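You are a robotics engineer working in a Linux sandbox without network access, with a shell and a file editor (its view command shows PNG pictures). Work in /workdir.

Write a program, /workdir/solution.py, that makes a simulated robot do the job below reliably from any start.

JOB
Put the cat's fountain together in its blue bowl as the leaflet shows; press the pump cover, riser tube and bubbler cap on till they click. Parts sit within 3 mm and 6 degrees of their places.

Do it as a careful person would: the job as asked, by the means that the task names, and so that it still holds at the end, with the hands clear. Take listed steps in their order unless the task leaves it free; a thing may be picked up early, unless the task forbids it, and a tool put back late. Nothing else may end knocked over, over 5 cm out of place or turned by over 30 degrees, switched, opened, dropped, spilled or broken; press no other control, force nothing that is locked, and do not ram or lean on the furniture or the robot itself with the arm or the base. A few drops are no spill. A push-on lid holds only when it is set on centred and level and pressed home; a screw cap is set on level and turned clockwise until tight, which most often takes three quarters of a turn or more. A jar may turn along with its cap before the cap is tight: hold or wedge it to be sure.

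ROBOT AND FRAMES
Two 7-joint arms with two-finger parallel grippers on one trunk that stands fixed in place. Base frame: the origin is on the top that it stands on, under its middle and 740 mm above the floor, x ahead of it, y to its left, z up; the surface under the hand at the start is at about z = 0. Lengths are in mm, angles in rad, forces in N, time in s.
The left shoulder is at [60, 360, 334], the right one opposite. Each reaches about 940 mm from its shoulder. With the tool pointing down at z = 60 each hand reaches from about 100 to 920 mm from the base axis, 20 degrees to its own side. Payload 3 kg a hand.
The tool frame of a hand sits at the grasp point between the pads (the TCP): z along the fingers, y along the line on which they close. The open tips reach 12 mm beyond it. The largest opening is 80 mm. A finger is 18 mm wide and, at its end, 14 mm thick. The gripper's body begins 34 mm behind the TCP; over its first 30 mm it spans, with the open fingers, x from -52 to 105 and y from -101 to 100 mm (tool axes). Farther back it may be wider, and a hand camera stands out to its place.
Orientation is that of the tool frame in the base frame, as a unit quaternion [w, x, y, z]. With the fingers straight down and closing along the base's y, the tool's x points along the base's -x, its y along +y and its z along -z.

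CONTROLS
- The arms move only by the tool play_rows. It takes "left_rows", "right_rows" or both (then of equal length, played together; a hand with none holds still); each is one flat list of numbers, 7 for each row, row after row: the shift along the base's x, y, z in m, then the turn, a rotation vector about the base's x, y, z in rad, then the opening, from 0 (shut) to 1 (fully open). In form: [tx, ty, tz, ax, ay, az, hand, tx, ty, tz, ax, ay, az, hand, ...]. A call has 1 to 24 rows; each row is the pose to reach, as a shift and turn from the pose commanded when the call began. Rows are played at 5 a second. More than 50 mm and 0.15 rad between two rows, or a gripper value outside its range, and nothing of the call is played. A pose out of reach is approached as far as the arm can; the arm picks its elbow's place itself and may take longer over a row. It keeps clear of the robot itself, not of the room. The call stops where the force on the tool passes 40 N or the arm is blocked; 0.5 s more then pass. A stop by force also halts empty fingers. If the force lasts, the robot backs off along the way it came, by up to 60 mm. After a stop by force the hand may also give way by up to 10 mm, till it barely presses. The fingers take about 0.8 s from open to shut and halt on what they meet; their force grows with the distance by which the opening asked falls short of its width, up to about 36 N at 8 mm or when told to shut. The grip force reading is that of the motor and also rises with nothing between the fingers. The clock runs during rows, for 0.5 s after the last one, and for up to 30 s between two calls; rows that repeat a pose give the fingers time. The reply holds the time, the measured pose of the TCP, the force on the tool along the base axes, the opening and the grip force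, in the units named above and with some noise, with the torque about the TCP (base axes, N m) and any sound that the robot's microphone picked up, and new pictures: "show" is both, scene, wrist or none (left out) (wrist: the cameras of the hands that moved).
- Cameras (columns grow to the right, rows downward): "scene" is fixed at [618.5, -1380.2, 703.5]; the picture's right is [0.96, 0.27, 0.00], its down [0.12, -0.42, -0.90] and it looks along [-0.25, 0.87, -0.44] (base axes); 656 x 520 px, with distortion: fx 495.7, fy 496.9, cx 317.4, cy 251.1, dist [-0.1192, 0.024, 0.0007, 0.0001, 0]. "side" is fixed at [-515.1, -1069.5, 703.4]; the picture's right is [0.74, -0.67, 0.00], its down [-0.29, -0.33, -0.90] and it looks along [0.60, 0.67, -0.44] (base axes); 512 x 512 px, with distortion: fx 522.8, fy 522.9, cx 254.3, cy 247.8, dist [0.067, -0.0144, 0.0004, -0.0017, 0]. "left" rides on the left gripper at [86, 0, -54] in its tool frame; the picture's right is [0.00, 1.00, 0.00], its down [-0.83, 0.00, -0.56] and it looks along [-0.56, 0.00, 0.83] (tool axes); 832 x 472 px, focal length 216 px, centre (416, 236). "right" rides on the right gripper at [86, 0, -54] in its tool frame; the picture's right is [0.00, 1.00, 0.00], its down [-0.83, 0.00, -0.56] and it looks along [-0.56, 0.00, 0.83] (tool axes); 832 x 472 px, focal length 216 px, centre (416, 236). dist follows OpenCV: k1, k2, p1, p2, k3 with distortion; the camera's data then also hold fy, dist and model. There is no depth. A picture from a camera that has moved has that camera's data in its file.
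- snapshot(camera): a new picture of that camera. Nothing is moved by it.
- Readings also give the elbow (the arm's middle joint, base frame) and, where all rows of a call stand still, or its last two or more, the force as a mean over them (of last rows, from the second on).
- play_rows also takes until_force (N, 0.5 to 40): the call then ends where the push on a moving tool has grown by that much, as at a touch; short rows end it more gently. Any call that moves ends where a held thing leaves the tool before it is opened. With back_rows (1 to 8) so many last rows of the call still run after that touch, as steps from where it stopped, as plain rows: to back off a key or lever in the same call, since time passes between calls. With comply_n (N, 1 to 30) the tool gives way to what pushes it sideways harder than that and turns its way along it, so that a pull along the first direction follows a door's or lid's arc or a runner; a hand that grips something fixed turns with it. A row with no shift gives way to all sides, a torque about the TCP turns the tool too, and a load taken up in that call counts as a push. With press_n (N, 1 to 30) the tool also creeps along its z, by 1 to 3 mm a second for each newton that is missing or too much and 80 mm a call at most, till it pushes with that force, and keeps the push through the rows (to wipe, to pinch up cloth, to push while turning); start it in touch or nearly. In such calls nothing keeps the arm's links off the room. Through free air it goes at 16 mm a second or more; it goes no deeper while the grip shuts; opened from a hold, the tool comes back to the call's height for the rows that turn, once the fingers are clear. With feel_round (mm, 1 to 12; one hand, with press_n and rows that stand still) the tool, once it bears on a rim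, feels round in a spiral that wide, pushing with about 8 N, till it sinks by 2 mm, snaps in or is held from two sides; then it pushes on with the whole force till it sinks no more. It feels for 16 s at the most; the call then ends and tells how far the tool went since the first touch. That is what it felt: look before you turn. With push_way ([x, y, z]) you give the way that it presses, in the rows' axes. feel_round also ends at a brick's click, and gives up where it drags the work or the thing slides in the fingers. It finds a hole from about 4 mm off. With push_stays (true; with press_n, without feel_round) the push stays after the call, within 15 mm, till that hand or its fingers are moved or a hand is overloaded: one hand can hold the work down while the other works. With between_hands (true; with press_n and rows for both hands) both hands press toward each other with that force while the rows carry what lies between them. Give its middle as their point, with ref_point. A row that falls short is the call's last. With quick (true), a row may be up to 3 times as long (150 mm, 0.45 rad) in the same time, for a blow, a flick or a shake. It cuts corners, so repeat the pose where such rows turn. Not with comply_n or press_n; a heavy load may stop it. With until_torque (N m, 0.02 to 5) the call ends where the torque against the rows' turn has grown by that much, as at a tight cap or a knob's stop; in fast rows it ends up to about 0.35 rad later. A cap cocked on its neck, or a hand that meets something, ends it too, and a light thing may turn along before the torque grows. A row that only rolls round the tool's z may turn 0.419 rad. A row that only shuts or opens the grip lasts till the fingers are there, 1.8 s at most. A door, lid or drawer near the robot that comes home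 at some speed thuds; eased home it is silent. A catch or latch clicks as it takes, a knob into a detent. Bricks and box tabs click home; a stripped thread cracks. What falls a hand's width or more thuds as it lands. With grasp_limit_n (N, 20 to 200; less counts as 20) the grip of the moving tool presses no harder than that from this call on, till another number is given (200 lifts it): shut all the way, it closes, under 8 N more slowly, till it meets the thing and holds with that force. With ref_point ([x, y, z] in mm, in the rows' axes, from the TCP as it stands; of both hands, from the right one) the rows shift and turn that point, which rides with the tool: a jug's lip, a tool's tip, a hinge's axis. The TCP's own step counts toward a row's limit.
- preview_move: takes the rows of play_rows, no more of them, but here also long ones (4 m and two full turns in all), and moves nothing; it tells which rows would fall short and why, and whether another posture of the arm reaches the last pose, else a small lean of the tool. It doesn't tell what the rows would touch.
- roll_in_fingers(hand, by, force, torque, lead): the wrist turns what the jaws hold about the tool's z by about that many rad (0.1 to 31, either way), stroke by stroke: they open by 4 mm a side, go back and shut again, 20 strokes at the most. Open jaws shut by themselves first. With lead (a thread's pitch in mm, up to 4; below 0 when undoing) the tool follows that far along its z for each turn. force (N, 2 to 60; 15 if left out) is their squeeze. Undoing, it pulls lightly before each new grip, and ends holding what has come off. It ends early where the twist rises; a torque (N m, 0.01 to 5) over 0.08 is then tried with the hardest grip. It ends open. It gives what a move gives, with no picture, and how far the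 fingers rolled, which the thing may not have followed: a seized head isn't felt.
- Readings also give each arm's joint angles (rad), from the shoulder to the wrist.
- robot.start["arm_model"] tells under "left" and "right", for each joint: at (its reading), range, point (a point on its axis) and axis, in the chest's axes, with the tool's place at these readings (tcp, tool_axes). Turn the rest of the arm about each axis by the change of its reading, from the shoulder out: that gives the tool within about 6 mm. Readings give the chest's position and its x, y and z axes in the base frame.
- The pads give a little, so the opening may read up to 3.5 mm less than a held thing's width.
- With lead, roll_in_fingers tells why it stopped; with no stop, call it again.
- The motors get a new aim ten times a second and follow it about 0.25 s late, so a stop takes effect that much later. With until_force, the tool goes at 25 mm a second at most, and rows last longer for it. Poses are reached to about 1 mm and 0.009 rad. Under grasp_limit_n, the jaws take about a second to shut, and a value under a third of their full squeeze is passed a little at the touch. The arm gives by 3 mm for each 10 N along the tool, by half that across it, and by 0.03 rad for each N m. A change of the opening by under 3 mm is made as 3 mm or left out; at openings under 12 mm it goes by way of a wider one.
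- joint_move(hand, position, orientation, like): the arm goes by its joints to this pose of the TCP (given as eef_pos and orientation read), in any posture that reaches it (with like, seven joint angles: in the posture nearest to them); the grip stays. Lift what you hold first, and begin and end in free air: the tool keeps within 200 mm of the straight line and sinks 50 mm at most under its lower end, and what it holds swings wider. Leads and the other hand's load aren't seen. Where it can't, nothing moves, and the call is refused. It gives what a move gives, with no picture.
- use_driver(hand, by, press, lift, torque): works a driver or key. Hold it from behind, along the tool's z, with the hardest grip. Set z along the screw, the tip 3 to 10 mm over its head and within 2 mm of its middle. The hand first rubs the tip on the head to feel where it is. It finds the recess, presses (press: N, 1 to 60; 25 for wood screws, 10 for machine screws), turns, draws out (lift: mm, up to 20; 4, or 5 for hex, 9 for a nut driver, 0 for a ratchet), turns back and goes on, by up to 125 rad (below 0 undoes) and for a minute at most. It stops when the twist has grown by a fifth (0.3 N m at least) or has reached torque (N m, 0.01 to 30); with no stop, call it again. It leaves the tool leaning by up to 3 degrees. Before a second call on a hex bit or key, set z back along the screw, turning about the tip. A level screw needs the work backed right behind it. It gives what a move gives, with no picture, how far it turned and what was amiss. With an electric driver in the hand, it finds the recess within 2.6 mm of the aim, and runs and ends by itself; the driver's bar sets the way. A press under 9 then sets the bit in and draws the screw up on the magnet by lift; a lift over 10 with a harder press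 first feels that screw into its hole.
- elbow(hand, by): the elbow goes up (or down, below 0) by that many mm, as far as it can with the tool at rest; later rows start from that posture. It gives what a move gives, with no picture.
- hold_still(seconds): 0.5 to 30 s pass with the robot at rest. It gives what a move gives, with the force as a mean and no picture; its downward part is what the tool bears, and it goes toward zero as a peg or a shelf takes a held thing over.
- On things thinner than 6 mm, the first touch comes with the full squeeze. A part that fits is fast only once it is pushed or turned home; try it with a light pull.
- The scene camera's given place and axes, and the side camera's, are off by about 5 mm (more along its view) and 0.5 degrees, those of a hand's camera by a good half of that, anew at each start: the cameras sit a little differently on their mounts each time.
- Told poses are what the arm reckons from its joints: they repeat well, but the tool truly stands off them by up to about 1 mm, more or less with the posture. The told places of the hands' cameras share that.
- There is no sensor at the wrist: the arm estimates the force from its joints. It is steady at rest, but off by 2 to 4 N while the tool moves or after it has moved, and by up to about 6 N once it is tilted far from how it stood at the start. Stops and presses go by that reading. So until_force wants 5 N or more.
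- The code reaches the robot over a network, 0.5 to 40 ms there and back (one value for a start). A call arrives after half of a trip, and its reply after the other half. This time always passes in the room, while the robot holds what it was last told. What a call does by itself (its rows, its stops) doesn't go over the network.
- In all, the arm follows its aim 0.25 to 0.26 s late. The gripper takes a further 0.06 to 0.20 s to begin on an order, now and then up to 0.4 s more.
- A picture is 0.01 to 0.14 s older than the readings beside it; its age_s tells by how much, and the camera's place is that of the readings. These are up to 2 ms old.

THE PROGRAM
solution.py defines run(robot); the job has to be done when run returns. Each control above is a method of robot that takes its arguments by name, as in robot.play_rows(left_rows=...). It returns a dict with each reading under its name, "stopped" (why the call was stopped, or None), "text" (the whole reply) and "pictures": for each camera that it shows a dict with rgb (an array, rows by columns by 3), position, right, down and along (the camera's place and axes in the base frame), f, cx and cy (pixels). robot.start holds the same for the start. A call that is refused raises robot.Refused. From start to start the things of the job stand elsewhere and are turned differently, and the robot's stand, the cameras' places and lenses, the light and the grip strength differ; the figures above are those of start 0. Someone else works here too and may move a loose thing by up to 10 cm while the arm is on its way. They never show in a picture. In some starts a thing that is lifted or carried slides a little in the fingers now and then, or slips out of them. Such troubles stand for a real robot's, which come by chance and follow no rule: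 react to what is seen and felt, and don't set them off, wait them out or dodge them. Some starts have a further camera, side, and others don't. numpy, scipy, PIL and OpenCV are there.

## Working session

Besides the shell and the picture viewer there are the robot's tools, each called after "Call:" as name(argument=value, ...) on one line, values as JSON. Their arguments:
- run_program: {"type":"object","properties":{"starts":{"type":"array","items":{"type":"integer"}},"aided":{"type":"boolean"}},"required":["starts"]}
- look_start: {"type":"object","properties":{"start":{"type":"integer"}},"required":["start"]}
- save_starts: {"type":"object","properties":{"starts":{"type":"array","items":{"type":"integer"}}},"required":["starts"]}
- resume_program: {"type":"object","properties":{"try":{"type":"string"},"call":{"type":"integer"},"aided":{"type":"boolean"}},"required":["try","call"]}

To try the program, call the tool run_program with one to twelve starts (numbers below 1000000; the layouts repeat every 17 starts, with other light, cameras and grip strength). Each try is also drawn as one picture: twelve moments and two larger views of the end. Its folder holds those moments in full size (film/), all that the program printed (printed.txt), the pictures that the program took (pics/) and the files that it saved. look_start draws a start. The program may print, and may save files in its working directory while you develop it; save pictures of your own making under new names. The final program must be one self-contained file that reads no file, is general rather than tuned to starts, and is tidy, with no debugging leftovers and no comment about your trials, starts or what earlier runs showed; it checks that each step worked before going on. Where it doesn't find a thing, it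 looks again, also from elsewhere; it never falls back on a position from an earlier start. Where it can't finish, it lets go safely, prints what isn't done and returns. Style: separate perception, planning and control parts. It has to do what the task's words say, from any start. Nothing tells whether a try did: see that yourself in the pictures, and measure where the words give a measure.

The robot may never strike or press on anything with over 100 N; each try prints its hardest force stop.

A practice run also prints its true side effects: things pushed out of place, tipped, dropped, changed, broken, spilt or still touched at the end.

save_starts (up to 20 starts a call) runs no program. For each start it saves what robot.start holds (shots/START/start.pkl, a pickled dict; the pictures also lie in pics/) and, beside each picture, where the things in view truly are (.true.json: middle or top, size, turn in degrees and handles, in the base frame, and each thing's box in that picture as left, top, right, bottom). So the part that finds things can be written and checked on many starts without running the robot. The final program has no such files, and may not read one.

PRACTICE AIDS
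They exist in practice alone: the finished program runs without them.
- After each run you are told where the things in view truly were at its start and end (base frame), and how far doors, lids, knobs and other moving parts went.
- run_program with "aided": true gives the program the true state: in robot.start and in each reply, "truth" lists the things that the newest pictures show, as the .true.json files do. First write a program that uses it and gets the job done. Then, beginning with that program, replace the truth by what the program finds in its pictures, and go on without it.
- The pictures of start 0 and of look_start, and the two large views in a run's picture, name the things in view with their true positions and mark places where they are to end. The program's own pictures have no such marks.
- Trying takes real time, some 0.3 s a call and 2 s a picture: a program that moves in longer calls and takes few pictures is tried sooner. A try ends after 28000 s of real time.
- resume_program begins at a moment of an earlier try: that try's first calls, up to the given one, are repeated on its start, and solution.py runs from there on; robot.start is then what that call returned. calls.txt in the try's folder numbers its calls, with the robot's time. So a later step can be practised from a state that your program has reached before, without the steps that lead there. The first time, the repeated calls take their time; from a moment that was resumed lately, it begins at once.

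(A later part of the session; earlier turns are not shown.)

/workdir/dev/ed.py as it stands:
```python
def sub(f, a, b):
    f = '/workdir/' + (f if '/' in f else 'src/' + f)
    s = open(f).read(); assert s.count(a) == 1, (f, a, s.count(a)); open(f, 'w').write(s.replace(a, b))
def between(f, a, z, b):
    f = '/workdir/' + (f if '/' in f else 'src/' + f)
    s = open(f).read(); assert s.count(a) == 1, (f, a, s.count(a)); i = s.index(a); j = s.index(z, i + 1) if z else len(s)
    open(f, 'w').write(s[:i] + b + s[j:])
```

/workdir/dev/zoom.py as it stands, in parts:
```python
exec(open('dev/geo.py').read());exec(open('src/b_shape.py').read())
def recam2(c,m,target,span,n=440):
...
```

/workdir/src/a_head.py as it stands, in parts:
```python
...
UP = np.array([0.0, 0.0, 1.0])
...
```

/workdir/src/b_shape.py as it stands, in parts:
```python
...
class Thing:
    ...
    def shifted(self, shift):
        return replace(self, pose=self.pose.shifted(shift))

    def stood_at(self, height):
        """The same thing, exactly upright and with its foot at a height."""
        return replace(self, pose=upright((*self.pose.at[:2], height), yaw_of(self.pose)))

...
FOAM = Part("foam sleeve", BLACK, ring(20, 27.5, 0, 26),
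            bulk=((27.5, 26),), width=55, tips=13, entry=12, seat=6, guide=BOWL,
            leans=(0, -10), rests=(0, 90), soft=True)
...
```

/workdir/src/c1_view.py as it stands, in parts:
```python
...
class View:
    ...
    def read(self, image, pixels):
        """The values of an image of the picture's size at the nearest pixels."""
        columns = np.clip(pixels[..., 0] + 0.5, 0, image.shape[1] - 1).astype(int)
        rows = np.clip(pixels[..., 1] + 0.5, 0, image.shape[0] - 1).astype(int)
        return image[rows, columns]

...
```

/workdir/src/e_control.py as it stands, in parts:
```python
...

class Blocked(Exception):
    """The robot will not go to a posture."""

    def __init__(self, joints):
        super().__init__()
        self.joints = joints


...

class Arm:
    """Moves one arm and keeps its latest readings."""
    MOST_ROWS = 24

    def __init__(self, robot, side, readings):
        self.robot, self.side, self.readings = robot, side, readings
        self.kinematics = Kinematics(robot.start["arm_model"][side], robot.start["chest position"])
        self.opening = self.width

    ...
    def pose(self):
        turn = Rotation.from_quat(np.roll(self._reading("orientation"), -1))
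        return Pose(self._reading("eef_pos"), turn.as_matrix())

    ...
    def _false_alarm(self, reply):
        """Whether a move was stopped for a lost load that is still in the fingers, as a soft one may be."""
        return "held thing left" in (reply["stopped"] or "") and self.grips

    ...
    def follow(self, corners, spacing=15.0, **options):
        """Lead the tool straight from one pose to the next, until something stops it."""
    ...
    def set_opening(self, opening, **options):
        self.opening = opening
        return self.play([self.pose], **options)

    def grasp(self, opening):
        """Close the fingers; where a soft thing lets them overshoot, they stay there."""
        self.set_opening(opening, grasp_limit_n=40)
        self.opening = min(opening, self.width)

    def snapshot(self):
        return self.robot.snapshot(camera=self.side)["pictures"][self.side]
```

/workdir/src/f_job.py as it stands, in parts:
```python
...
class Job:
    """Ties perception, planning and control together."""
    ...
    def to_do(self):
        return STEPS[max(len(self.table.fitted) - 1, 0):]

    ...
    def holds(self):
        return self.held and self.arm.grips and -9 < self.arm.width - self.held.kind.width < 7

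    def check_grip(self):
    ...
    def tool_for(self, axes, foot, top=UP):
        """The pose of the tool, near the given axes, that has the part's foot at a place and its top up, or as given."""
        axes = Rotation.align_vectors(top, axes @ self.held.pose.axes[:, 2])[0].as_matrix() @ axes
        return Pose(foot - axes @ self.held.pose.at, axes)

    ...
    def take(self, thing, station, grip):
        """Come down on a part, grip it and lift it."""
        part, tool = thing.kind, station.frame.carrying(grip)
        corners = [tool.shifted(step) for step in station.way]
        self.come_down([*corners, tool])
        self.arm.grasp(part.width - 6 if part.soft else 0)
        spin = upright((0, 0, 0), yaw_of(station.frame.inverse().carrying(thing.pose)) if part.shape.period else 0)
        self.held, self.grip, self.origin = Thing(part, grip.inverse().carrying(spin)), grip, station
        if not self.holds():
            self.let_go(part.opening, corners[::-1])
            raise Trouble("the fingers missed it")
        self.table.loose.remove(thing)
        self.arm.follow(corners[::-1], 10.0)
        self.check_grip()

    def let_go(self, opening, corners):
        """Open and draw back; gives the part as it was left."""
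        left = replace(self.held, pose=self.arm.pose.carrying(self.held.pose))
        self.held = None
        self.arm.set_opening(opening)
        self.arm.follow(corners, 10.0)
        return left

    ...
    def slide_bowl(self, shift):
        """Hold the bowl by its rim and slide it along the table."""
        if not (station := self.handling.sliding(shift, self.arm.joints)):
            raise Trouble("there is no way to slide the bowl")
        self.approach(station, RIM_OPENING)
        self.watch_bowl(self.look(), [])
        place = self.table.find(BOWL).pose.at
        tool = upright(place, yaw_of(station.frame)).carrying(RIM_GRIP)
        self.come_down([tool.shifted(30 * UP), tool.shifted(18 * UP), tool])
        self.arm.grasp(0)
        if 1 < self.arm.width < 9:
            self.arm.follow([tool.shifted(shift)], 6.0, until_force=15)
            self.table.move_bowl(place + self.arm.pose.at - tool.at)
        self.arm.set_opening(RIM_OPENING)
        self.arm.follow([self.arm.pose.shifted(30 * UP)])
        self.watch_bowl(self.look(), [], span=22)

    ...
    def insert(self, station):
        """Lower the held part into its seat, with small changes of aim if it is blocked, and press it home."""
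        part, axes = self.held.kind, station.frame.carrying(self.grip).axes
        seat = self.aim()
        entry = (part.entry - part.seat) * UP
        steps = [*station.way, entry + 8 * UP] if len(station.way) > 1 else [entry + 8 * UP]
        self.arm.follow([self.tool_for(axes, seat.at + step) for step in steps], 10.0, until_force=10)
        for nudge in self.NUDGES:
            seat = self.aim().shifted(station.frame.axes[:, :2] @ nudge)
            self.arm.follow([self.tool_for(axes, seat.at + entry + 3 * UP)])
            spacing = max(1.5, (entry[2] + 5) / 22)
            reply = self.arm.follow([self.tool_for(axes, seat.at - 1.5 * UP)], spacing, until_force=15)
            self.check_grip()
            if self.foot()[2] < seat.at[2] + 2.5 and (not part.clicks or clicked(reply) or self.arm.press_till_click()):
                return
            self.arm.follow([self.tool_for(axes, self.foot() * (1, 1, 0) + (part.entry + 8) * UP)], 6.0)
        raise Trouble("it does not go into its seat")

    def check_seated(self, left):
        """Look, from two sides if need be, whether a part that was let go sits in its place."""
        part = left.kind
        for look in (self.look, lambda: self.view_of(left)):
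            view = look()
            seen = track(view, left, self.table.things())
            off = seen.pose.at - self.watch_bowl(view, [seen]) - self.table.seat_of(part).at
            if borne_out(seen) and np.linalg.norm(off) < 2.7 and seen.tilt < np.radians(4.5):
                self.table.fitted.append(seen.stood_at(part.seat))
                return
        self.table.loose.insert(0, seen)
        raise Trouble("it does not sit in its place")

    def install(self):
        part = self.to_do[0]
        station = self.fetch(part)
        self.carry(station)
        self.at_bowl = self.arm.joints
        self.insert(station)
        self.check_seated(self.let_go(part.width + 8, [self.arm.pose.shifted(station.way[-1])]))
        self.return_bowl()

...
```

Call:
run_program(starts=[312,209,211,204], aided=true)

```text
start 312: the program ran to its end; ended at 227 s after 216 calls; force stops 0; side effects: none; picture: runs/030_start312/film.png
truly, at the start (base frame, mm): fountain bowl middle [311.0, -349.0, 30.0], turned -90.0 degrees; pump motor middle [268.0, -153.0, 11.0], turned -87.0 degrees; impeller middle [167.0, -494.0, 18.0], turned -110.0 degrees; foam sleeve middle [213.0, -579.0, 13.0], turned -87.0 degrees; filter holder middle [375.0, -560.0, 11.0], turned -65.0 degrees; charcoal cartridge middle [129.0, -559.0, 8.0], turned -75.0 degrees; charcoal cartridge middle [177.0, -726.0, 8.0], turned -99.0 degrees; drinking disc middle [394.0, -135.0, 11.0], turned -94.0 degrees; spout cup middle [141.0, -66.0, 14.0], turned -77.0 degrees; pump cover middle [151.0, -191.0, 15.0], turned -125.0 degrees; riser tube middle [402.0, -712.0, 35.0], turned -120.0 degrees; bubbler cap middle [205.0, -779.0, 8.0], turned -102.0 degrees; fountain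 leaflet middle [607.0, -278.0, 133.0], turned -90.0 degrees; impeller stand middle [167.0, -494.0, 6.0], turned -110.0 degrees; white clothespin middle [235.0, 15.0, 8.0], turned 14.0 degrees
truly, at the end (base frame, mm): fountain bowl middle [311.0, -349.0, 30.0], turned -90.0 degrees; pump motor middle [268.0, -153.0, 11.0], turned -87.0 degrees; impeller middle [167.0, -494.0, 18.0], turned -110.0 degrees; foam sleeve middle [232.0, -572.0, 13.0], turned -76.0 degrees; filter holder middle [375.0, -560.0, 11.0], turned -65.0 degrees; charcoal cartridge middle [129.0, -559.0, 8.0], turned -75.0 degrees; charcoal cartridge middle [177.0, -726.0, 8.0], turned -99.0 degrees; drinking disc middle [394.0, -135.0, 11.0], turned -94.0 degrees; spout cup middle [141.0, -66.0, 14.0], turned -77.0 degrees; pump cover middle [151.0, -191.0, 15.0], turned -125.0 degrees; riser tube middle [402.0, -712.0, 35.0], turned -120.0 degrees; bubbler cap middle [205.0, -779.0, 8.0], turned -102.0 degrees; impeller stand middle [167.0, -494.0, 6.0], turned -110.0 degrees; yellow t-shirt middle [416.0, 261.0, 2.0], its own corners (two of the hem, then the upper outer ends) [[166.0, 398.0, 2.0], [207.0, 67.0, 2.0], [561.0, 24.0, 3.0], [499.0, 525.0, 3.0]], the middle of its top edge [617.0, 285.0, 2.0], 100% lying open; white clothespin middle [235.0, 15.0, 8.0], turned 14.0 degrees; folded blue t-shirt middle [448.0, 672.0, 31.0], turned -89.0 degrees
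49 24 47.4/3.2! 51.2/2.4 49.5/0.0 49.5/0.0 49.5/0.0 25.0
43 24 38.1/12.9! 40.6/18.2 44.2/4.6 44.0/4.8 44.0/4.4 3.0
49 24 46.8/3.7! 49.1/5.8 49.3/1.4 49.1/1.9 49.1/2.3 6.0
46 24 44.0/5.4! 46.2/5.3 46.8/2.9 46.6/2.7 46.6/2.7 6.0
49 21.5 47.3/3.2! 49.0/7.7 50.2/0.0 50.2/0.1 50.2/0.0 25.0
43 24 38.2/13.4! 42.8/2.9 43.2/0.0 43.2/0.0 43.2/0.1 25.0
49 21.5 42.7/8.7! 50.7/8.3 41.8/7.1! 48.6/0.0 48.6/0.1 25.0
49 24 42.5/8.0! 48.6/7.5 49.5/0.0 49.5/0.0 49.5/0.1 25.0
46 24 44.0/4.8! 46.1/5.2 46.2/0.1! 45.9/0.1 45.9/0.1 25.0
43 24 41.3/5.4! 44.0/7.4 44.0/3.3 43.2/0.0! 43.2/0.1 25.0
lost [232.0, -572.0, 13.0] 0
{(49, 24): [25, 6, 2, 25], (46, 24): [0, 6, 1, 25], (43, 24): [3, 0, 25, 25], (51.5, 24): [1, 0, 1], (49, 21.5): [1, 25, 25]}

start 209: the program ran to its end; ended at 418 s after 330 calls; force stops 0; side effects: none; picture: runs/030_start209/film.png
truly, at the start (base frame, mm): fountain bowl middle [310.0, -350.0, 30.0], turned -90.0 degrees; pump motor middle [180.0, -285.0, 11.0], turned -86.0 degrees; impeller middle [154.0, -489.0, 18.0], turned -73.0 degrees; foam sleeve middle [195.0, -562.0, 13.0], turned -85.0 degrees; filter holder middle [375.0, -560.0, 11.0], turned -65.0 degrees; charcoal cartridge middle [218.0, -635.0, 8.0], turned -81.0 degrees; charcoal cartridge middle [192.0, -708.0, 8.0], turned -84.0 degrees; drinking disc middle [370.0, -134.0, 11.0], turned -92.0 degrees; spout cup middle [106.0, -156.0, 14.0], turned -111.0 degrees; pump cover middle [228.0, -172.0, 15.0], turned -71.0 degrees; riser tube middle [429.0, -715.0, 35.0], turned -114.0 degrees; bubbler cap middle [388.0, -757.0, 8.0], turned -81.0 degrees; white clothespin middle [235.0, 15.0, 8.0], turned 14.0 degrees; yellow t-shirt middle [416.0, 261.0, 2.0], its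 own corners (two of the hem, then the upper outer ends) [[166.0, 398.0, 2.0], [207.0, 67.0, 2.0], [561.0, 24.0, 3.0], [499.0, 525.0, 3.0]], the middle of its top edge [617.0, 285.0, 2.0], 100% lying open; fountain leaflet middle [603.0, -378.0, 133.0], turned -90.0 degrees
truly, at the end (base frame, mm): fountain bowl middle [310.0, -350.0, 30.0], turned -90.0 degrees; pump motor middle [180.0, -285.0, 11.0], turned -86.0 degrees; impeller middle [154.0, -489.0, 18.0], turned -73.0 degrees; foam sleeve middle [223.0, -552.0, 13.0], turned -66.0 degrees; filter holder middle [375.0, -560.0, 11.0], turned -65.0 degrees; charcoal cartridge middle [218.0, -635.0, 8.0], turned -81.0 degrees; charcoal cartridge middle [192.0, -708.0, 8.0], turned -84.0 degrees; drinking disc middle [370.0, -134.0, 11.0], turned -92.0 degrees; spout cup middle [106.0, -156.0, 14.0], turned -111.0 degrees; pump cover middle [228.0, -172.0, 15.0], turned -71.0 degrees; riser tube middle [429.0, -715.0, 35.0], turned -114.0 degrees; bubbler cap middle [388.0, -757.0, 8.0], turned -81.0 degrees; impeller stand middle [154.0, -489.0, 6.0], turned -73.0 degrees; yellow t-shirt middle [416.0, 261.0, 2.0], its own corners (two of the hem, then the upper outer ends) [[166.0, 398.0, 2.0], [207.0, 67.0, 2.0], [561.0, 24.0, 3.0], [499.0, 525.0, 3.0]], the middle of its top edge [617.0, 285.0, 2.0], 100% lying open; white clothespin middle [235.0, 15.0, 8.0], turned 14.0 degrees; folded blue t-shirt middle [448.0, 672.0, 31.0], turned -89.0 degrees
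49 24 47.2/3.0! 47.9/24.1 48.3/1.0 48.3/1.2 48.3/1.7 9.0
46 24 43.7/4.0! 45.8/3.9 45.8/0.1 45.8/0.1 45.8/0.1 25.0
43 24 42.2/7.8 44.1/8.0 43.0/0.2! 43.5/2.5 43.5/2.8 10.0
51.5 24 51.9/1.0 49.8/2.4 42.2/0.0 51.4/0.2 51.4/0.1 25.0
49 21.5 46.8/2.9! 48.5/2.6 49.4/0.2 49.4/0.0 49.4/0.0 25.0
49 24 48.5/6.6! 48.1/5.1 48.3/5.1 48.5/5.9 48.1/4.6 3.0
46 24 44.1/3.8! 45.8/8.2 46.6/2.3 46.4/1.6 46.4/1.7 11.0
43 24 42.6/9.0 43.0/6.1 43.5/2.7 43.5/2.6 43.5/2.4 11.0
51.5 24 50.8/3.0! 51.0/3.6 51.7/5.8 51.0/0.0 51.0/0.1 25.0
43 24 37.4/12.4! 42.6/0.9 43.3/0.1 43.3/0.3 43.3/0.1 25.0
49 21.5 49.6/3.2 49.6/3.5 44.1/13.1! 49.6/0.1 49.6/0.0 25.0
49 24 46.2/3.8! 50.4/3.0 49.4/0.1! 49.4/0.0 49.4/0.0 25.0
46 24 44.1/3.9! 45.4/24.1 46.4/0.0 46.4/0.0 46.4/0.0 25.0
51.5 24 51.0/0.5! 52.7/3.3 51.9/0.1! 51.9/0.1 51.9/0.0 25.0
43 24 37.6/12.4! 37.6/11.9 37.8/12.2 42.8/0.0 42.8/0.1 25.0
49 24 47.9/6.1! 47.5/4.9 48.1/6.8 47.5/5.3 50.2/0.1 11.0
lost [223.0, -552.0, 13.0] 0
{(49, 24): [9, 3, 0, 25, -14, 11], (46, 24): [25, 11, 1, 25, -13], (43, 24): [10, 11, 25, -12, 25], (51.5, 24): [25, 25, 1, 25, -15], (49, 21.5): [25, 2, 25, 1, -13]}

start 211: the program ran to its end; ended at 497 s after 460 calls; force stops 0; side effects: none; picture: runs/030_start211/film.png
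truly, at the start (base frame, mm): fountain bowl middle [310.0, -350.0, 30.0], turned -90.0 degrees; pump motor middle [148.0, -236.0, 11.0], turned -108.0 degrees; impeller middle [172.0, -438.0, 18.0], turned -122.0 degrees; foam sleeve middle [218.0, -574.0, 13.0], turned -89.0 degrees; filter holder middle [375.0, -560.0, 11.0], turned -65.0 degrees; charcoal cartridge middle [141.0, -525.0, 8.0], turned -83.0 degrees; charcoal cartridge middle [123.0, -706.0, 8.0], turned -99.0 degrees; drinking disc middle [366.0, -132.0, 11.0], turned -90.0 degrees; spout cup middle [100.0, -112.0, 14.0], turned -55.0 degrees; pump cover middle [215.0, -175.0, 15.0], turned -100.0 degrees; riser tube middle [240.0, -703.0, 35.0], turned -64.0 degrees; bubbler cap middle [384.0, -754.0, 8.0], turned -74.0 degrees; fountain leaflet middle [604.0, -400.0, 133.0], turned -90.0 degrees; impeller stand middle [172.0, -438.0, 6.0], turned -122.0 degrees
truly, at the end (base frame, mm): fountain bowl middle [310.0, -350.0, 30.0], turned -90.0 degrees; pump motor middle [148.0, -236.0, 11.0], turned -108.0 degrees; impeller middle [172.0, -438.0, 18.0], turned -122.0 degrees; foam sleeve middle [219.0, -573.0, 13.0], turned -75.0 degrees; filter holder middle [375.0, -560.0, 11.0], turned -65.0 degrees; charcoal cartridge middle [141.0, -525.0, 8.0], turned -83.0 degrees; charcoal cartridge middle [123.0, -706.0, 8.0], turned -99.0 degrees; drinking disc middle [366.0, -132.0, 11.0], turned -90.0 degrees; spout cup middle [100.0, -112.0, 14.0], turned -55.0 degrees; pump cover middle [215.0, -175.0, 15.0], turned -100.0 degrees; riser tube middle [240.0, -703.0, 35.0], turned -64.0 degrees; bubbler cap middle [384.0, -754.0, 8.0], turned -74.0 degrees; impeller stand middle [172.0, -438.0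, 6.0], turned -122.0 degrees; yellow t-shirt middle [416.0, 261.0, 2.0], its own corners (two of the hem, then the upper outer ends) [[166.0, 398.0, 2.0], [207.0, 67.0, 2.0], [561.0, 24.0, 3.0], [499.0, 525.0, 3.0]], the middle of its top edge [617.0, 285.0, 2.0], 100% lying open; white clothespin middle [235.0, 15.0, 8.0], turned 14.0 degrees; fountain leaflet middle [604.0, -400.0, 133.0], turned -90.0 degrees
46 24 47.7/4.2 45.9/2.6 45.9/0.0 45.9/0.0 45.9/0.1 25.0
49 24 43.2/10.7! 49.5/3.5 47.7/1.6! 48.9/0.1 48.9/0.0 25.0
49 21.5 42.6/8.5! 49.2/2.4 48.9/0.1 48.9/0.1 48.9/0.1 25.0
46 24 46.2/0.6! 44.1/20.3 46.5/1.5 46.5/2.5 46.5/2.5 7.0
46 24 47.4/4.8 47.4/4.5 47.7/7.1 46.8/5.7 47.1/5.9 3.0
46 24 46.8/3.4 47.1/4.2 47.4/5.7 47.4/5.7 46.8/3.9 4.0
49 21.5 50.1/3.4 50.1/3.1 50.7/5.8 50.1/5.4 50.4/6.0 3.0
49 24 48.9/5.3! 49.2/5.4 49.2/0.1! 50.7/5.0 49.2/3.8 5.0
46 24 48.3/6.1! 45.9/0.0 46.2/0.0 46.2/0.1 46.2/0.1 25.0
43 24 42.9/7.1 45.0/5.8 44.4/7.2 43.5/4.2 43.5/3.3 3.0
49 21.5 50.1/3.1 50.4/4.3 50.1/5.2 50.1/5.9 49.8/4.6 4.0
{(49, 24): [0, 1, 25, 1, 1, 2, 2, 5], (46, 24): [25, 1, 1, 0, 7, 3, 4, 25], (43, 24): [0, 0, 1, 1, 0, 0, 0, 3], (51.5, 24): [0, 1, 0, 0, -1, 0, 1, 1], (49, 21.5): [0, 1, 25, 0, 2, 0, 3, 4]}

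start 204: the program ran to its end; ended at 511 s after 464 calls; force stops 0; side effects: none; picture: runs/030_start204/film.png
truly, at the start (base frame, mm): fountain bowl middle [295.0, -346.0, 30.0], turned -91.0 degrees; pump motor middle [240.0, -209.0, 11.0], turned -78.0 degrees; impeller middle [137.0, -472.0, 18.0], turned -126.0 degrees; foam sleeve middle [225.0, -563.0, 13.0], turned -90.0 degrees; filter holder middle [375.0, -560.0, 11.0], turned -65.0 degrees; charcoal cartridge middle [109.0, -635.0, 8.0], turned -129.0 degrees; charcoal cartridge middle [209.0, -671.0, 8.0], turned -80.0 degrees; drinking disc middle [393.0, -149.0, 11.0], turned -91.0 degrees; spout cup middle [235.0, -74.0, 14.0], turned -115.0 degrees; pump cover middle [119.0, -163.0, 15.0], turned -65.0 degrees; riser tube middle [167.0, -575.0, 35.0], turned -64.0 degrees; bubbler cap middle [191.0, -785.0, 8.0], turned -108.0 degrees; fountain leaflet middle [605.0, -379.0, 133.0], turned -90.0 degrees
truly, at the end (base frame, mm): fountain bowl middle [295.0, -346.0, 30.0], turned -91.0 degrees; impeller middle [137.0, -472.0, 18.0], turned -126.0 degrees; foam sleeve middle [224.0, -562.0, 13.0], turned -106.0 degrees; filter holder middle [375.0, -560.0, 11.0], turned -65.0 degrees; charcoal cartridge middle [109.0, -635.0, 8.0], turned -129.0 degrees; charcoal cartridge middle [209.0, -671.0, 8.0], turned -80.0 degrees; drinking disc middle [393.0, -149.0, 11.0], turned -91.0 degrees; spout cup middle [235.0, -74.0, 14.0], turned -115.0 degrees; pump cover middle [119.0, -163.0, 15.0], turned -65.0 degrees; riser tube middle [167.0, -575.0, 35.0], turned -64.0 degrees; bubbler cap middle [191.0, -785.0, 8.0], turned -108.0 degrees; impeller stand middle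 [137.0, -472.0, 6.0], turned -126.0 degrees; yellow t-shirt middle [416.0, 261.0, 2.0], its own corners (two of the hem, then the upper outer ends) [[166.0, 398.0, 2.0], [207.0, 67.0, 2.0], [561.0, 24.0, 3.0], [499.0, 525.0, 3.0]], the middle of its top edge [617.0, 285.0, 2.0], 100% lying open; white clothespin middle [235.0, 15.0, 8.0], turned 14.0 degrees; fountain leaflet middle [605.0, -379.0, 133.0], turned -90.0 degrees; folded blue t-shirt middle [448.0, 672.0, 31.0], turned -89.0 degrees
49 21.5 47.6/2.5! 50.8/2.2 48.8/0.0! 48.8/0.2 48.8/0.0 25.0
49 24 49.2/3.9 49.6/5.6 48.8/0.0! 48.8/0.1 48.8/0.0 25.0
49 24 50.2/4.7 50.4/5.4 50.8/6.3 50.0/4.1 50.0/4.2 3.0
49 24 49.2/1.6 49.2/1.7 50.6/6.6 50.4/6.0 49.8/4.5 3.0
49 21.5 50.4/3.9 50.4/4.3 49.8/5.7 50.2/6.9 49.6/5.6 5.0
49 24 49.2/2.0 49.0/1.5 49.2/2.2! 50.6/6.3 50.2/5.0 3.0
49 21.5 50.0/4.0 50.0/4.3 50.8/6.9 50.0/6.7 50.2/6.5 3.0
49 24 49.6/2.7 49.6/2.0 50.4/5.0 50.2/7.1 49.6/3.5 3.0
46 24 47.4/3.9 47.6/5.4 47.6/6.5 47.0/4.3 46.8/3.9 4.0
51.5 24 50.4/3.1 50.8/2.9 51.6/5.1 51.2/0.2 51.2/0.0 25.0
{(49, 24): [1, 2, 25, 3, 3, 3, 3, 2], (46, 24): [-1, 0, 1, 0, 2, 2, 4, 0], (43, 24): [0, 0, 2, 0, 0, 0, 0, 1], (51.5, 24): [-1, 1, 1, 0, 1, 1, 2, 25], (49, 21.5): [25, 1, 1, 1, 5, 3, 2, 0]}
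```

```bash
cd /workdir; for d in runs/026_start* runs/027_start30*; do echo "$d: $(grep 'watch_held sleev' $d/log.txt | head -2 | sed -E 's/.*in grip//; s/  +/ /g' | tr '\n' ';') $(grep 'check_seated sleev' $d/log.txt | sed -E 's/.*sleev//; s/  +/ /g'| cut -c1-90)"; done; awk '/===== sleev/{p=1} p{print} /check_seated sleev/{exit}' runs/026_start209/log.txt | sed -E "s/ q \[[^]]*\] F/ F/" | cut -c1-200
```

```text
runs/026_start200:  [-1.09 -0.66 -0.14] [0.03 0.34] s0.67 0.67; [-2.7 -0.54 0.64] [0.62 0.29] s0.62 0.62;  [ 312.4 -347.2 5.6] tilt0.2 s0.79 
runs/026_start201:  [ 1.33 -0.89 -1.13] [-0.07 -0.14] s0.72 0.72; [-0.28 -0.3 -0.26] [ 0.44 -0.14] s0.83 0.83;  [ 309.5 -349.1 5.7] tilt0.0 s0.87 
runs/026_start202:  [ 0.52 -0.47 -1.81] [-0.66 -0.17] s0.64 0.65; [-1.36 -0.6 -0.91] [ 0.02 -0.2 ] s0.76 0.76;  [ 328.4 -343.6 5.7] tilt0.2 s0.86 
runs/026_start203:  [ 1.71 0.34 -0.92] [-0.22 0.09] s0.60 0.59; [-0.22 0.35 0.65] [ 0.31 -0.26] s0.68 0.67;  [ 309. -347.5 6. ] tilt0.1 s0.84 
runs/026_start204:  [ 1.18 0.06 -4.22] [-0.55 -0.03] s0.23 0.62; [ 0.23 0.2 -3.55] [-0.29 -0.06] s0.74 0.74;  [ 293.8 -345.7 5.7] tilt0.1 s0.80 
runs/026_start205:  [ 0.64 0.64 -0.29] [-0.1 0.07] s0.65 0.64; [-0.57 0.77 -0.16] [ 0.14 -0.11] s0.61 0.61;  [ 313.1 -348.2 5.9] tilt0.2 s0.76 
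runs/026_start206:  [-1.44 -0.03 -1.81] [ 0.19 -0. ] s0.35 0.64; [-2.77 0.25 -1.72] [0.46 0.04] s0.61 0.61;  [ 315.5 -395.2 6. ] tilt0.3 s0.75 
runs/026_start207:  [-0.29 0.59 -0.3 ] [-0.18 -0.28] s0.56 0.56; [-2.6 0.97 1.51] [ 0.7 -0.5] s0.47 0.47;  [ 282.8 -351.3 5.9] tilt0.1 s0.75 
runs/026_start208:  [-0.33 -0.53 -0.98] [-0.34 0.45] s0.65 0.65; [-1.92 -0.62 0.2 ] [0.1 0.25] s0.62 0.62;  [ 308.9 -349.7 5.7] tilt0.1 s0.81 
runs/026_start209:  [ 0.04 0.39 -0.36] [-0.43 -0.38] s0.64 0.64; [-2.78 0.3 0.67] [ 0.48 -0.34] s0.64 0.64;  [ 309. -352. 5.7] tilt0.1 s0.82 
runs/026_start210:  [ 2.09 -0.76 -0.82] [-0.27 0.17] s0.63 0.63; [ 0.61 -0.6 0.18] [0.16 0.16] s0.65 0.65;  [ 310.7 -347.9 5.7] tilt0.1 s0.76 
runs/026_start211:  [-0.52 0.21 0.14] [0.13 0.17] s0.72 0.72; [-1.92 -0.13 1.24] [0.76 0.07] s0.70 0.70;  [ 309.5 -350.2 6.1] tilt0.1 s0.86 
runs/027_start300:  [ 1.77 0.54 -0.51] [0.17 0.63] s0.69 0.69; [-0.52 0.64 1.11] [0.8 0.62] s0.63 0.63;  [ 335.2 -394.8 5.7] tilt0.2 s0.84 T[334.0, -395.0] z6.0 t0
runs/027_start301:  
runs/027_start302:  [ 1.53 -0.36 -1.42] [-0.12 0.39] s0.56 0.56; [-0.61 -0.63 -0. ] [0.46 0.11] s0.61 0.61;  [ 314.4 -347.8 6. ] tilt0.2 s0.71 T[314.0, -348.0] z6.0 t0
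runs/027_start303:  [-0.05 -0.32 -1.18] [-0.13 0.12] s0.66 0.66; [-1.41 -0.44 -1.27] [0.81 0.59] s0.54 0.56;  [ 324.8 -345.1 6. ] tilt0.1 s0.77 T[324.0, -345.0] z6.0 t0
runs/027_start304:  [-1.12 0.45 -2.48] [ 0.12 -0.01] s0.37 0.55; [-1.79 0.2 -3.78] [0.49 0.26] s0.60 0.65;  [ 333.7 -343. 5.5] tilt0.1 s0.75 T[333.0, -343.0] z6.0 t0
runs/027_start305:  [ 2.43 0.68 -10.7 ] [0.32 0.03] s0.24 0.69; [ 2.04 0.3 -10.78] [0.57 0.01] s0.78 0.78;  [ 302.8 -352.9 5.8] tilt0.1 s0.85 T[305.0, -352.0] z6.0 t0
runs/027_start306:  
runs/027_start307:  [ 2.08 1.12 -0.19] [-0.71 -0.31] s0.68 0.68; [0.29 1.12 0.62] [-0.2 -0.29] s0.74 0.74;  [ 311.2 -353.3 5.6] tilt0.1 s0.81 T[311.0, -352.0] z6.0 t0
runs/027_start308:  [ 1.24 -0.52 -0.26] [-0.39 -0.22] s0.64 0.64; [-0.69 -0.35 0.38] [ 0.17 -0.35] s0.69 0.69;  [ 315.2 -391.8 5.9] tilt0.1 s0.85 T[315.0, -393.0] z6.0 t0
   # fitting ===== sleev [ 195.8 -560.1   -0. ] tilt0.0 s0.82 lean 0 h 165 -135 roll 0 put [ 309. -351.    6.] q [-1.22  0.29  0.42  2.69  2.58 -0.22 -0.01] [-0.73  0.22  0.91  2.68  2.65 -0.37 -0.16]
149 play_rows r t 221.9 [308.3, -351.3, 82.3] F [0.5, -3.1, 0.7] w 67.2 0.0   
   # route 2 False
150 joint_move r t 224.7 [262.9, -410.0, 183.9] F [-2.3, -1.8, 0.4] w 67.2 0.0   
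151 joint_move r t 226.5 [247.6, -493.4, 123.1] F [-2.2, -1.7, 1.5] w 67.2 0.1   
152 joint_move r t 228.2 [195.5, -560.5, 48.5] F [-2.0, -0.4, 1.7] w 67.2 0.0   
153 snapshot s153_fetch_sleeve
   # confirm sleev [ 195.5 -560.7    0. ] tilt0.0 s0.78 
154 play_rows r t 229.8 [195.4, -560.3, 24.3] F [-2.2, -0.8, 0.3] w 67.2 0.1 {'until_force': 10}  
155 play_rows r t 230.8 [195.3, -560.2, 24.5] F [-2.2, -0.8, 0.8] w 46.6 3.3 {'grasp_limit_n': 40} stopped in row 1 (right hand): the held thing left the tool; the commanded pose is now the 
156 play_rows r t 232.1 [195.3, -561.1, 48.9] F [0.4, -2.4, -0.1] w 46.2 2.5   
   # route 3 True
157 joint_move r t 233.4 [237.4, -557.6, 83.5] F [-2.0, -0.7, 0.4] w 46.2 1.8   
158 joint_move r t 235.6 [314.8, -396.6, 110.3] F [-0.9, -1.8, 0.6] w 46.2 2.2   
159 joint_move r t 237.4 [309.9, -350.9, 93.0] F [-0.4, -2.2, -0.3] w 46.2 2.0   
160 snapshot s160_aim_sleeve
   # watch_held sleev in grip [ 0.04  0.39 -0.36] [-0.43 -0.38] s0.64 0.64
   # aim [ 309.5 -351.     6.2] | bowl [ 309.5 -351.     0.2] tilt0.0 s0.61; bowl [ 309.5 -351.     0.2] tilt0.0 s0.61
161 play_rows r t 240.1 [308.2, -351.9, 45.0] F [-0.6, -1.2, 0.2] w 50.0 13.3 {'until_force': 10}  
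162 snapshot s162_aim_sleeve
   # watch_held sleev in grip [-2.78  0.3   0.67] [ 0.48 -0.34] s0.64 0.64
   # aim [ 309.6 -351.     6. ] | bowl [ 309.6 -351.     0. ] tilt0.0 s0.58; bowl [ 309.6 -351.     0. ] tilt0.0 s0.58
163 play_rows r t 241.6 [307.6, -352.2, 37.9] F [-0.4, -2.4, 1.1] w 53.1 28.7   
164 play_rows r t 243.5 [308.6, -352.0, 30.4] F [-0.8, -2.0, 8.1] w 53.1 28.8 {'until_force': 15}  
165 play_rows r t 244.8 [308.6, -352.1, 30.4] F [-1.0, -3.8, 0.1] w 63.0 0.0   
166 play_rows r t 246.7 [307.9, -352.5, 90.8] F [-1.4, -0.7, -0.9] w 63.0 0.2   
167 snapshot s167_check_seated_sleeve
   # check_seated sleev [ 309.  -352.     5.8] tilt0.1 s0.84; sleev [ 309.  -352.     5.7] tilt0.1 s0.82 
```

```bash
cd /workdir && ls runs/026_start209/ | grep sleeve | grep png; ls runs | head -40 | tr '\n' ' '; cat dev/core.py
```

```text
s153_fetch_sleeve.png
s160_aim_sleeve.png
s162_aim_sleeve.png
s167_check_seated_sleeve.png
002_start0 003_start0 004_start0 005_start0 006_start13 007_start13 008_start6 009_start6 010_start6 011_start6 012_start6 013_start6 014_start6 015_start102 015_start104 015_start106 015_start110 015_start111 015_start113 015_start114 015_start118 016_start0 016_start16 017_start0 018_start0 019_start0 019_start3 019_start6 020_start1 020_start14 020_start16 020_start3 020_start4 020_start9 021_start1 021_start12 021_start14 021_start16 021_start3 021_start4 import glob,pickle,time,sys
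sys.path.insert(0,"/workdir")
for _f in sorted(glob.glob('/workdir/src/*.py')): exec(compile(open(_f).read(),_f,'exec'))
np.set_printoptions(precision=2,suppress=True,linewidth=170)
def mountp(m): return Pose(np.array(m[:3],float),Rotation.from_rotvec(np.array(m[3:6])/100).as_matrix())
def m6(p): return np.r_[p.at,100*Rotation.from_matrix(p.axes).as_rotvec()]
def view(f,mount=None):
    f=f[:-4];d=pickle.load(open(f+'.pkl','rb'));c=d['cam'];c['rgb']=cv2.imread(f+'.png')[:,:,::-1].copy();h=d.get('hand','right')
    v=View(c,Pose(np.array(d[h+'_eef_pos']),Rotation.from_quat(np.roll(d[h+'_orientation'],-1)).as_matrix()),d[h+'_grip_width'],mount or d.get('mount') and mountp(d['mount']) or Pose(np.zeros(3)));v.d=d;v.name=f;return v
def zoom(v,target,span,draws=(),n=380,gam=1):
    a=np.asarray(target,float)-v.camera.at;D=np.linalg.norm(a);a/=D
    r=unit(np.cross(a,[0,0,1.]));cam=Pose(v.camera.at,np.c_[r,np.cross(a,r),a]);f=n*D/span
    x,y=np.meshgrid(np.arange(n)-n/2+.5,np.arange(n)-n/2+.5)
    im=sample(v.rgb,v.project(cam.to_outer(np.stack([x,y,0*x+f],-1))));im=(255*(np.clip(im,0,255)/255.)**gam).astype(np.uint8)
    for k,t in enumerate(draws):
        P=cam.to_inner(t.pose.to_outer(v.edges_of(t.kind.shape,t.pose,[d for d in draws if d is not t],spacing=span/50*v.focal/D)[0]))
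        for u in P[:,:2]/P[:,2:]*f+n/2-.5: cv2.circle(im,tuple(np.int32(np.round(u))),1,[(255,0,0),(0,255,0),(255,255,0),(0,255,255),(255,0,255)][k%5],-1)
    return im
def put(ims,k,out='/workdir/pics/a.png'):
    ims=[np.uint8(np.clip(i,0,255)) for i in ims]
    while len(ims)%k: ims.append(np.zeros_like(ims[0]))
    cv2.imwrite(out,np.vstack([np.hstack(ims[i:i+k]) for i in range(0,len(ims),k)])[:,:,::-1])
def tilt(p): return np.degrees(np.arccos(np.clip(p.axes[2,2],-1,1)))
KN={p.name:p for p in [BOWL,STAND]+STEPS}
```

```bash
cd /workdir && cp -r src old/src_027 && python3 - <<'EOF'
exec(open('dev/ed.py').read())
between('src/e_control.py', '    def grasp(self, opening):', '    def snapshot(self):', '''    def grasp(self, force):
        """Shut the fingers on what is between them."""
        for _ in range(3):
            if not self.set_opening(0, grasp_limit_n=force)["stopped"]:
                return

''')
sub('src/f_job.py', 'self.arm.grasp(part.width - 6 if part.soft else 0)', 'self.arm.grasp(LIGHT_GRIP if part.soft else FIRM_GRIP)')
sub('src/f_job.py', '        self.arm.grasp(0)\n', '        self.arm.grasp(LIGHT_GRIP)\n')
sub('src/e_control.py', 'class Blocked(Exception):', 'LIGHT_GRIP, FIRM_GRIP = 20, 40\n\n\nclass Blocked(Exception):')
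sub('src/f_job.py', '''        return self.held and self.arm.grips and -9 < self.arm.width - self.held.kind.width < 7
''', '''        part = self.held and self.held.kind
        return part and self.arm.grips and -(32 if part.soft else 9) < self.arm.width - part.width < 7
''')
sub('src/f_job.py', '''            spacing = max(1.5, (entry[2] + 5) / 22)
''', '''            if part.soft:
                return self.slip_on(self.tool_for(axes, seat.at - 1.5 * UP))
            spacing = max(1.5, (entry[2] + 5) / 22)
''')
sub('src/f_job.py', '''    def check_seated(self, left):''', '''    def slip_on(self, home):
        """Let the squeezed sleeve spring back, and lead it down between the fingers or else under their tips."""
        self.arm.set_opening(self.held.kind.width - 6)
        for _ in range(3):
            if not lost_load(self.arm.follow([home], 2.0, until_force=10)):
                return

    def check_seated(self, left):''')
sub('src/e_control.py', '''class Arm:''', '''def lost_load(reply):
    return "held thing left" in (reply["stopped"] or "")


class Arm:''')
sub('src/e_control.py', '''return "held thing left" in (reply["stopped"] or "") and self.grips''', 'return lost_load(reply) and self.grips')
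sub('src/f_job.py', '''        self.check_seated(self.let_go(part.width + 8, [self.arm.pose.shifted(station.way[-1])]))
''', '''        left = self.let_go(part.width + 8, [self.arm.pose.shifted(station.way[-1])])
        self.check_seated(left.stood_at(part.seat) if part.soft else left)
''')
sub('src/b_shape.py', 'width=55, tips=13, entry=12, seat=6', 'width=55, tips=13, entry=43, seat=6')
EOF
cat > dev/foam3.py <<'EOF'

# ---- development only: repeat the foam step ----
COUNT = [0]
_inst2 = Job.install
def install2(s):
    part = s.to_do[0]
    _inst2(s)
    if part is FOAM:
        COUNT[0] += 1
        if COUNT[0] >= 8: raise StopIteration
        s.table.loose.insert(0, s.table.fitted.pop())
Job.install = install2
EOF
python3 build.py dev/rec.py dev/main.py dev/foam3.py; cat dev/ed.py
```

```text
def sub(f, a, b):
    f = '/workdir/' + (f if '/' in f else 'src/' + f)
    s = open(f).read(); assert s.count(a) == 1, (f, a, s.count(a)); open(f, 'w').write(s.replace(a, b))
def between(f, a, z, b):
    f = '/workdir/' + (f if '/' in f else 'src/' + f)
    s = open(f).read(); assert s.count(a) == 1, (f, a, s.count(a)); i = s.index(a); j = s.index(z, i + 1) if z else len(s)
    open(f, 'w').write(s[:i] + b + s[j:])
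```

Call:
run_program(starts=[312,204,211], aided=true)

```text
start 312: the program ran to its end; ended at 410 s after 281 calls; force stops 0; side effects: none; picture: runs/031_start312/film.png
truly, at the start (base frame, mm): fountain bowl middle [311.0, -349.0, 30.0], turned -90.0 degrees; pump motor middle [268.0, -153.0, 11.0], turned -87.0 degrees; impeller middle [167.0, -494.0, 18.0], turned -110.0 degrees; foam sleeve middle [213.0, -579.0, 13.0], turned -87.0 degrees; filter holder middle [375.0, -560.0, 11.0], turned -65.0 degrees; charcoal cartridge middle [129.0, -559.0, 8.0], turned -75.0 degrees; charcoal cartridge middle [177.0, -726.0, 8.0], turned -99.0 degrees; drinking disc middle [394.0, -135.0, 11.0], turned -94.0 degrees; spout cup middle [141.0, -66.0, 14.0], turned -77.0 degrees; pump cover middle [151.0, -191.0, 15.0], turned -125.0 degrees; riser tube middle [402.0, -712.0, 35.0], turned -120.0 degrees; bubbler cap middle [205.0, -779.0, 8.0], turned -102.0 degrees; fountain leaflet middle [607.0, -278.0, 133.0], turned -90.0 degrees; impeller stand middle [167.0, -494.0, 6.0], turned -110.0 degrees; white clothespin middle [235.0, 15.0, 8.0], turned 14.0 degrees
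truly, at the end (base frame, mm): fountain bowl middle [311.0, -349.0, 30.0], turned -90.0 degrees; pump motor middle [310.0, -349.0, 17.0], turned -136.0 degrees; foam sleeve middle [311.0, -349.0, 19.0], turned 13.0 degrees; filter holder middle [375.0, -560.0, 11.0], turned -65.0 degrees; charcoal cartridge middle [129.0, -559.0, 8.0], turned -75.0 degrees; charcoal cartridge middle [177.0, -726.0, 8.0], turned -99.0 degrees; drinking disc middle [372.0, -114.0, 11.0], turned -94.0 degrees; spout cup middle [141.0, -66.0, 14.0], turned -77.0 degrees; pump cover middle [310.0, -349.0, 39.0], turned -145.0 degrees; riser tube middle [402.0, -712.0, 35.0], turned -120.0 degrees; bubbler cap middle [205.0, -779.0, 8.0], turned -102.0 degrees; impeller stand middle [167.0, -494.0, 6.0], turned -110.0 degrees; yellow t-shirt middle [416.0, 261.0, 2.0], its own corners (two of the hem, then the upper outer ends) [[166.0, 398.0, 2.0], [207.0, 67.0, 2.0], [561.0, 24.0, 3.0], [499.0, 525.0, 3.0]], the middle of its top edge [617.0, 285.0, 2.0], 100% lying open; fountain leaflet middle [607.0, -278.0, 133.0], turned -90.0 degrees; white clothespin middle [235.0, 15.0, 8.0], turned 14.0 degrees; folded blue t-shirt middle [448.0, 672.0, 31.0], turned -89.0 degrees
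foam sleeve: it does not sit in its place
real 614 s, robot 410 s

start 204: the program ran to its end; ended at 330 s after 225 calls; force stops 1, the hardest at 63 N; side effects: none; picture: runs/031_start204/film.png
truly, at the start (base frame, mm): fountain bowl middle [295.0, -346.0, 30.0], turned -91.0 degrees; pump motor middle [240.0, -209.0, 11.0], turned -78.0 degrees; impeller middle [137.0, -472.0, 18.0], turned -126.0 degrees; foam sleeve middle [225.0, -563.0, 13.0], turned -90.0 degrees; filter holder middle [375.0, -560.0, 11.0], turned -65.0 degrees; charcoal cartridge middle [109.0, -635.0, 8.0], turned -129.0 degrees; charcoal cartridge middle [209.0, -671.0, 8.0], turned -80.0 degrees; drinking disc middle [393.0, -149.0, 11.0], turned -91.0 degrees; spout cup middle [235.0, -74.0, 14.0], turned -115.0 degrees; pump cover middle [119.0, -163.0, 15.0], turned -65.0 degrees; riser tube middle [167.0, -575.0, 35.0], turned -64.0 degrees; bubbler cap middle [191.0, -785.0, 8.0], turned -108.0 degrees; fountain leaflet middle [605.0, -379.0, 133.0], turned -90.0 degrees
truly, at the end (base frame, mm): fountain bowl middle [295.0, -346.0, 30.0], turned -91.0 degrees; impeller middle [295.0, -346.0, 25.0], turned 44.0 degrees; foam sleeve middle [294.0, -347.0, 19.0], turned -17.0 degrees; filter holder middle [375.0, -560.0, 11.0], turned -65.0 degrees; charcoal cartridge middle [109.0, -635.0, 8.0], turned -129.0 degrees; charcoal cartridge middle [209.0, -671.0, 8.0], turned -80.0 degrees; drinking disc middle [393.0, -149.0, 11.0], turned -91.0 degrees; spout cup middle [235.0, -74.0, 14.0], turned -115.0 degrees; pump cover middle [295.0, -346.0, 39.0], turned -140.0 degrees; riser tube middle [167.0, -575.0, 35.0], turned -64.0 degrees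; bubbler cap middle [191.0, -785.0, 8.0], turned -108.0 degrees; impeller stand middle [137.0, -472.0, 6.0], turned -126.0 degrees; yellow t-shirt middle [416.0, 261.0, 2.0], its own corners (two of the hem, then the upper outer ends) [[166.0, 398.0, 2.0], [207.0, 67.0, 2.0], [561.0, 24.0, 3.0], [499.0, 525.0, 3.0]], the middle of its top edge [617.0, 285.0, 2.0], 100% lying open; fountain leaflet middle [605.0, -379.0, 133.0], turned -90.0 degrees; white clothespin middle [235.0, 15.0, 8.0], turned 14.0 degrees; folded blue t-shirt middle [448.0, 672.0, 31.0], turned -89.0 degrees
real 500 s, robot 330 s

start 211: the program ran to its end; ended at 356 s after 250 calls; force stops 1, the hardest at 54 N; side effects: none; picture: runs/031_start211/film.png
truly, at the start (base frame, mm): fountain bowl middle [310.0, -350.0, 30.0], turned -90.0 degrees; pump motor middle [148.0, -236.0, 11.0], turned -108.0 degrees; impeller middle [172.0, -438.0, 18.0], turned -122.0 degrees; foam sleeve middle [218.0, -574.0, 13.0], turned -89.0 degrees; filter holder middle [375.0, -560.0, 11.0], turned -65.0 degrees; charcoal cartridge middle [141.0, -525.0, 8.0], turned -83.0 degrees; charcoal cartridge middle [123.0, -706.0, 8.0], turned -99.0 degrees; drinking disc middle [366.0, -132.0, 11.0], turned -90.0 degrees; spout cup middle [100.0, -112.0, 14.0], turned -55.0 degrees; pump cover middle [215.0, -175.0, 15.0], turned -100.0 degrees; riser tube middle [240.0, -703.0, 35.0], turned -64.0 degrees; bubbler cap middle [384.0, -754.0, 8.0], turned -74.0 degrees; fountain leaflet middle [604.0, -400.0, 133.0], turned -90.0 degrees; impeller stand middle [172.0, -438.0, 6.0], turned -122.0 degrees
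truly, at the end (base frame, mm): fountain bowl middle [310.0, -350.0, 30.0], turned -90.0 degrees; pump motor middle [311.0, -350.0, 17.0], turned -119.0 degrees; foam sleeve middle [309.0, -351.0, 19.0], turned -30.0 degrees; filter holder middle [375.0, -560.0, 11.0], turned -65.0 degrees; charcoal cartridge middle [141.0, -525.0, 8.0], turned -83.0 degrees; charcoal cartridge middle [123.0, -706.0, 8.0], turned -99.0 degrees; drinking disc middle [366.0, -132.0, 11.0], turned -90.0 degrees; spout cup middle [100.0, -112.0, 14.0], turned -55.0 degrees; pump cover middle [311.0, -350.0, 39.0], turned -175.0 degrees; riser tube middle [240.0, -703.0, 35.0], turned -64.0 degrees; bubbler cap middle [384.0, -754.0, 8.0], turned -74.0 degrees; impeller stand middle [172.0, -438.0, 6.0], turned -122.0 degrees; yellow t-shirt middle [416.0, 261.0, 2.0], its own corners (two of the hem, then the upper outer ends) [[166.0, 398.0, 2.0], [207.0, 67.0, 2.0], [561.0, 24.0, 3.0], [499.0, 525.0, 3.0]], the middle of its top edge [617.0, 285.0, 2.0], 100% lying open; fountain leaflet middle [604.0, -400.0, 133.0], turned -90.0 degrees; white clothespin middle [235.0, 15.0, 8.0], turned 14.0 degrees; folded blue t-shirt middle [448.0, 672.0, 31.0], turned -89.0 degrees
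real 545 s, robot 356 s
```

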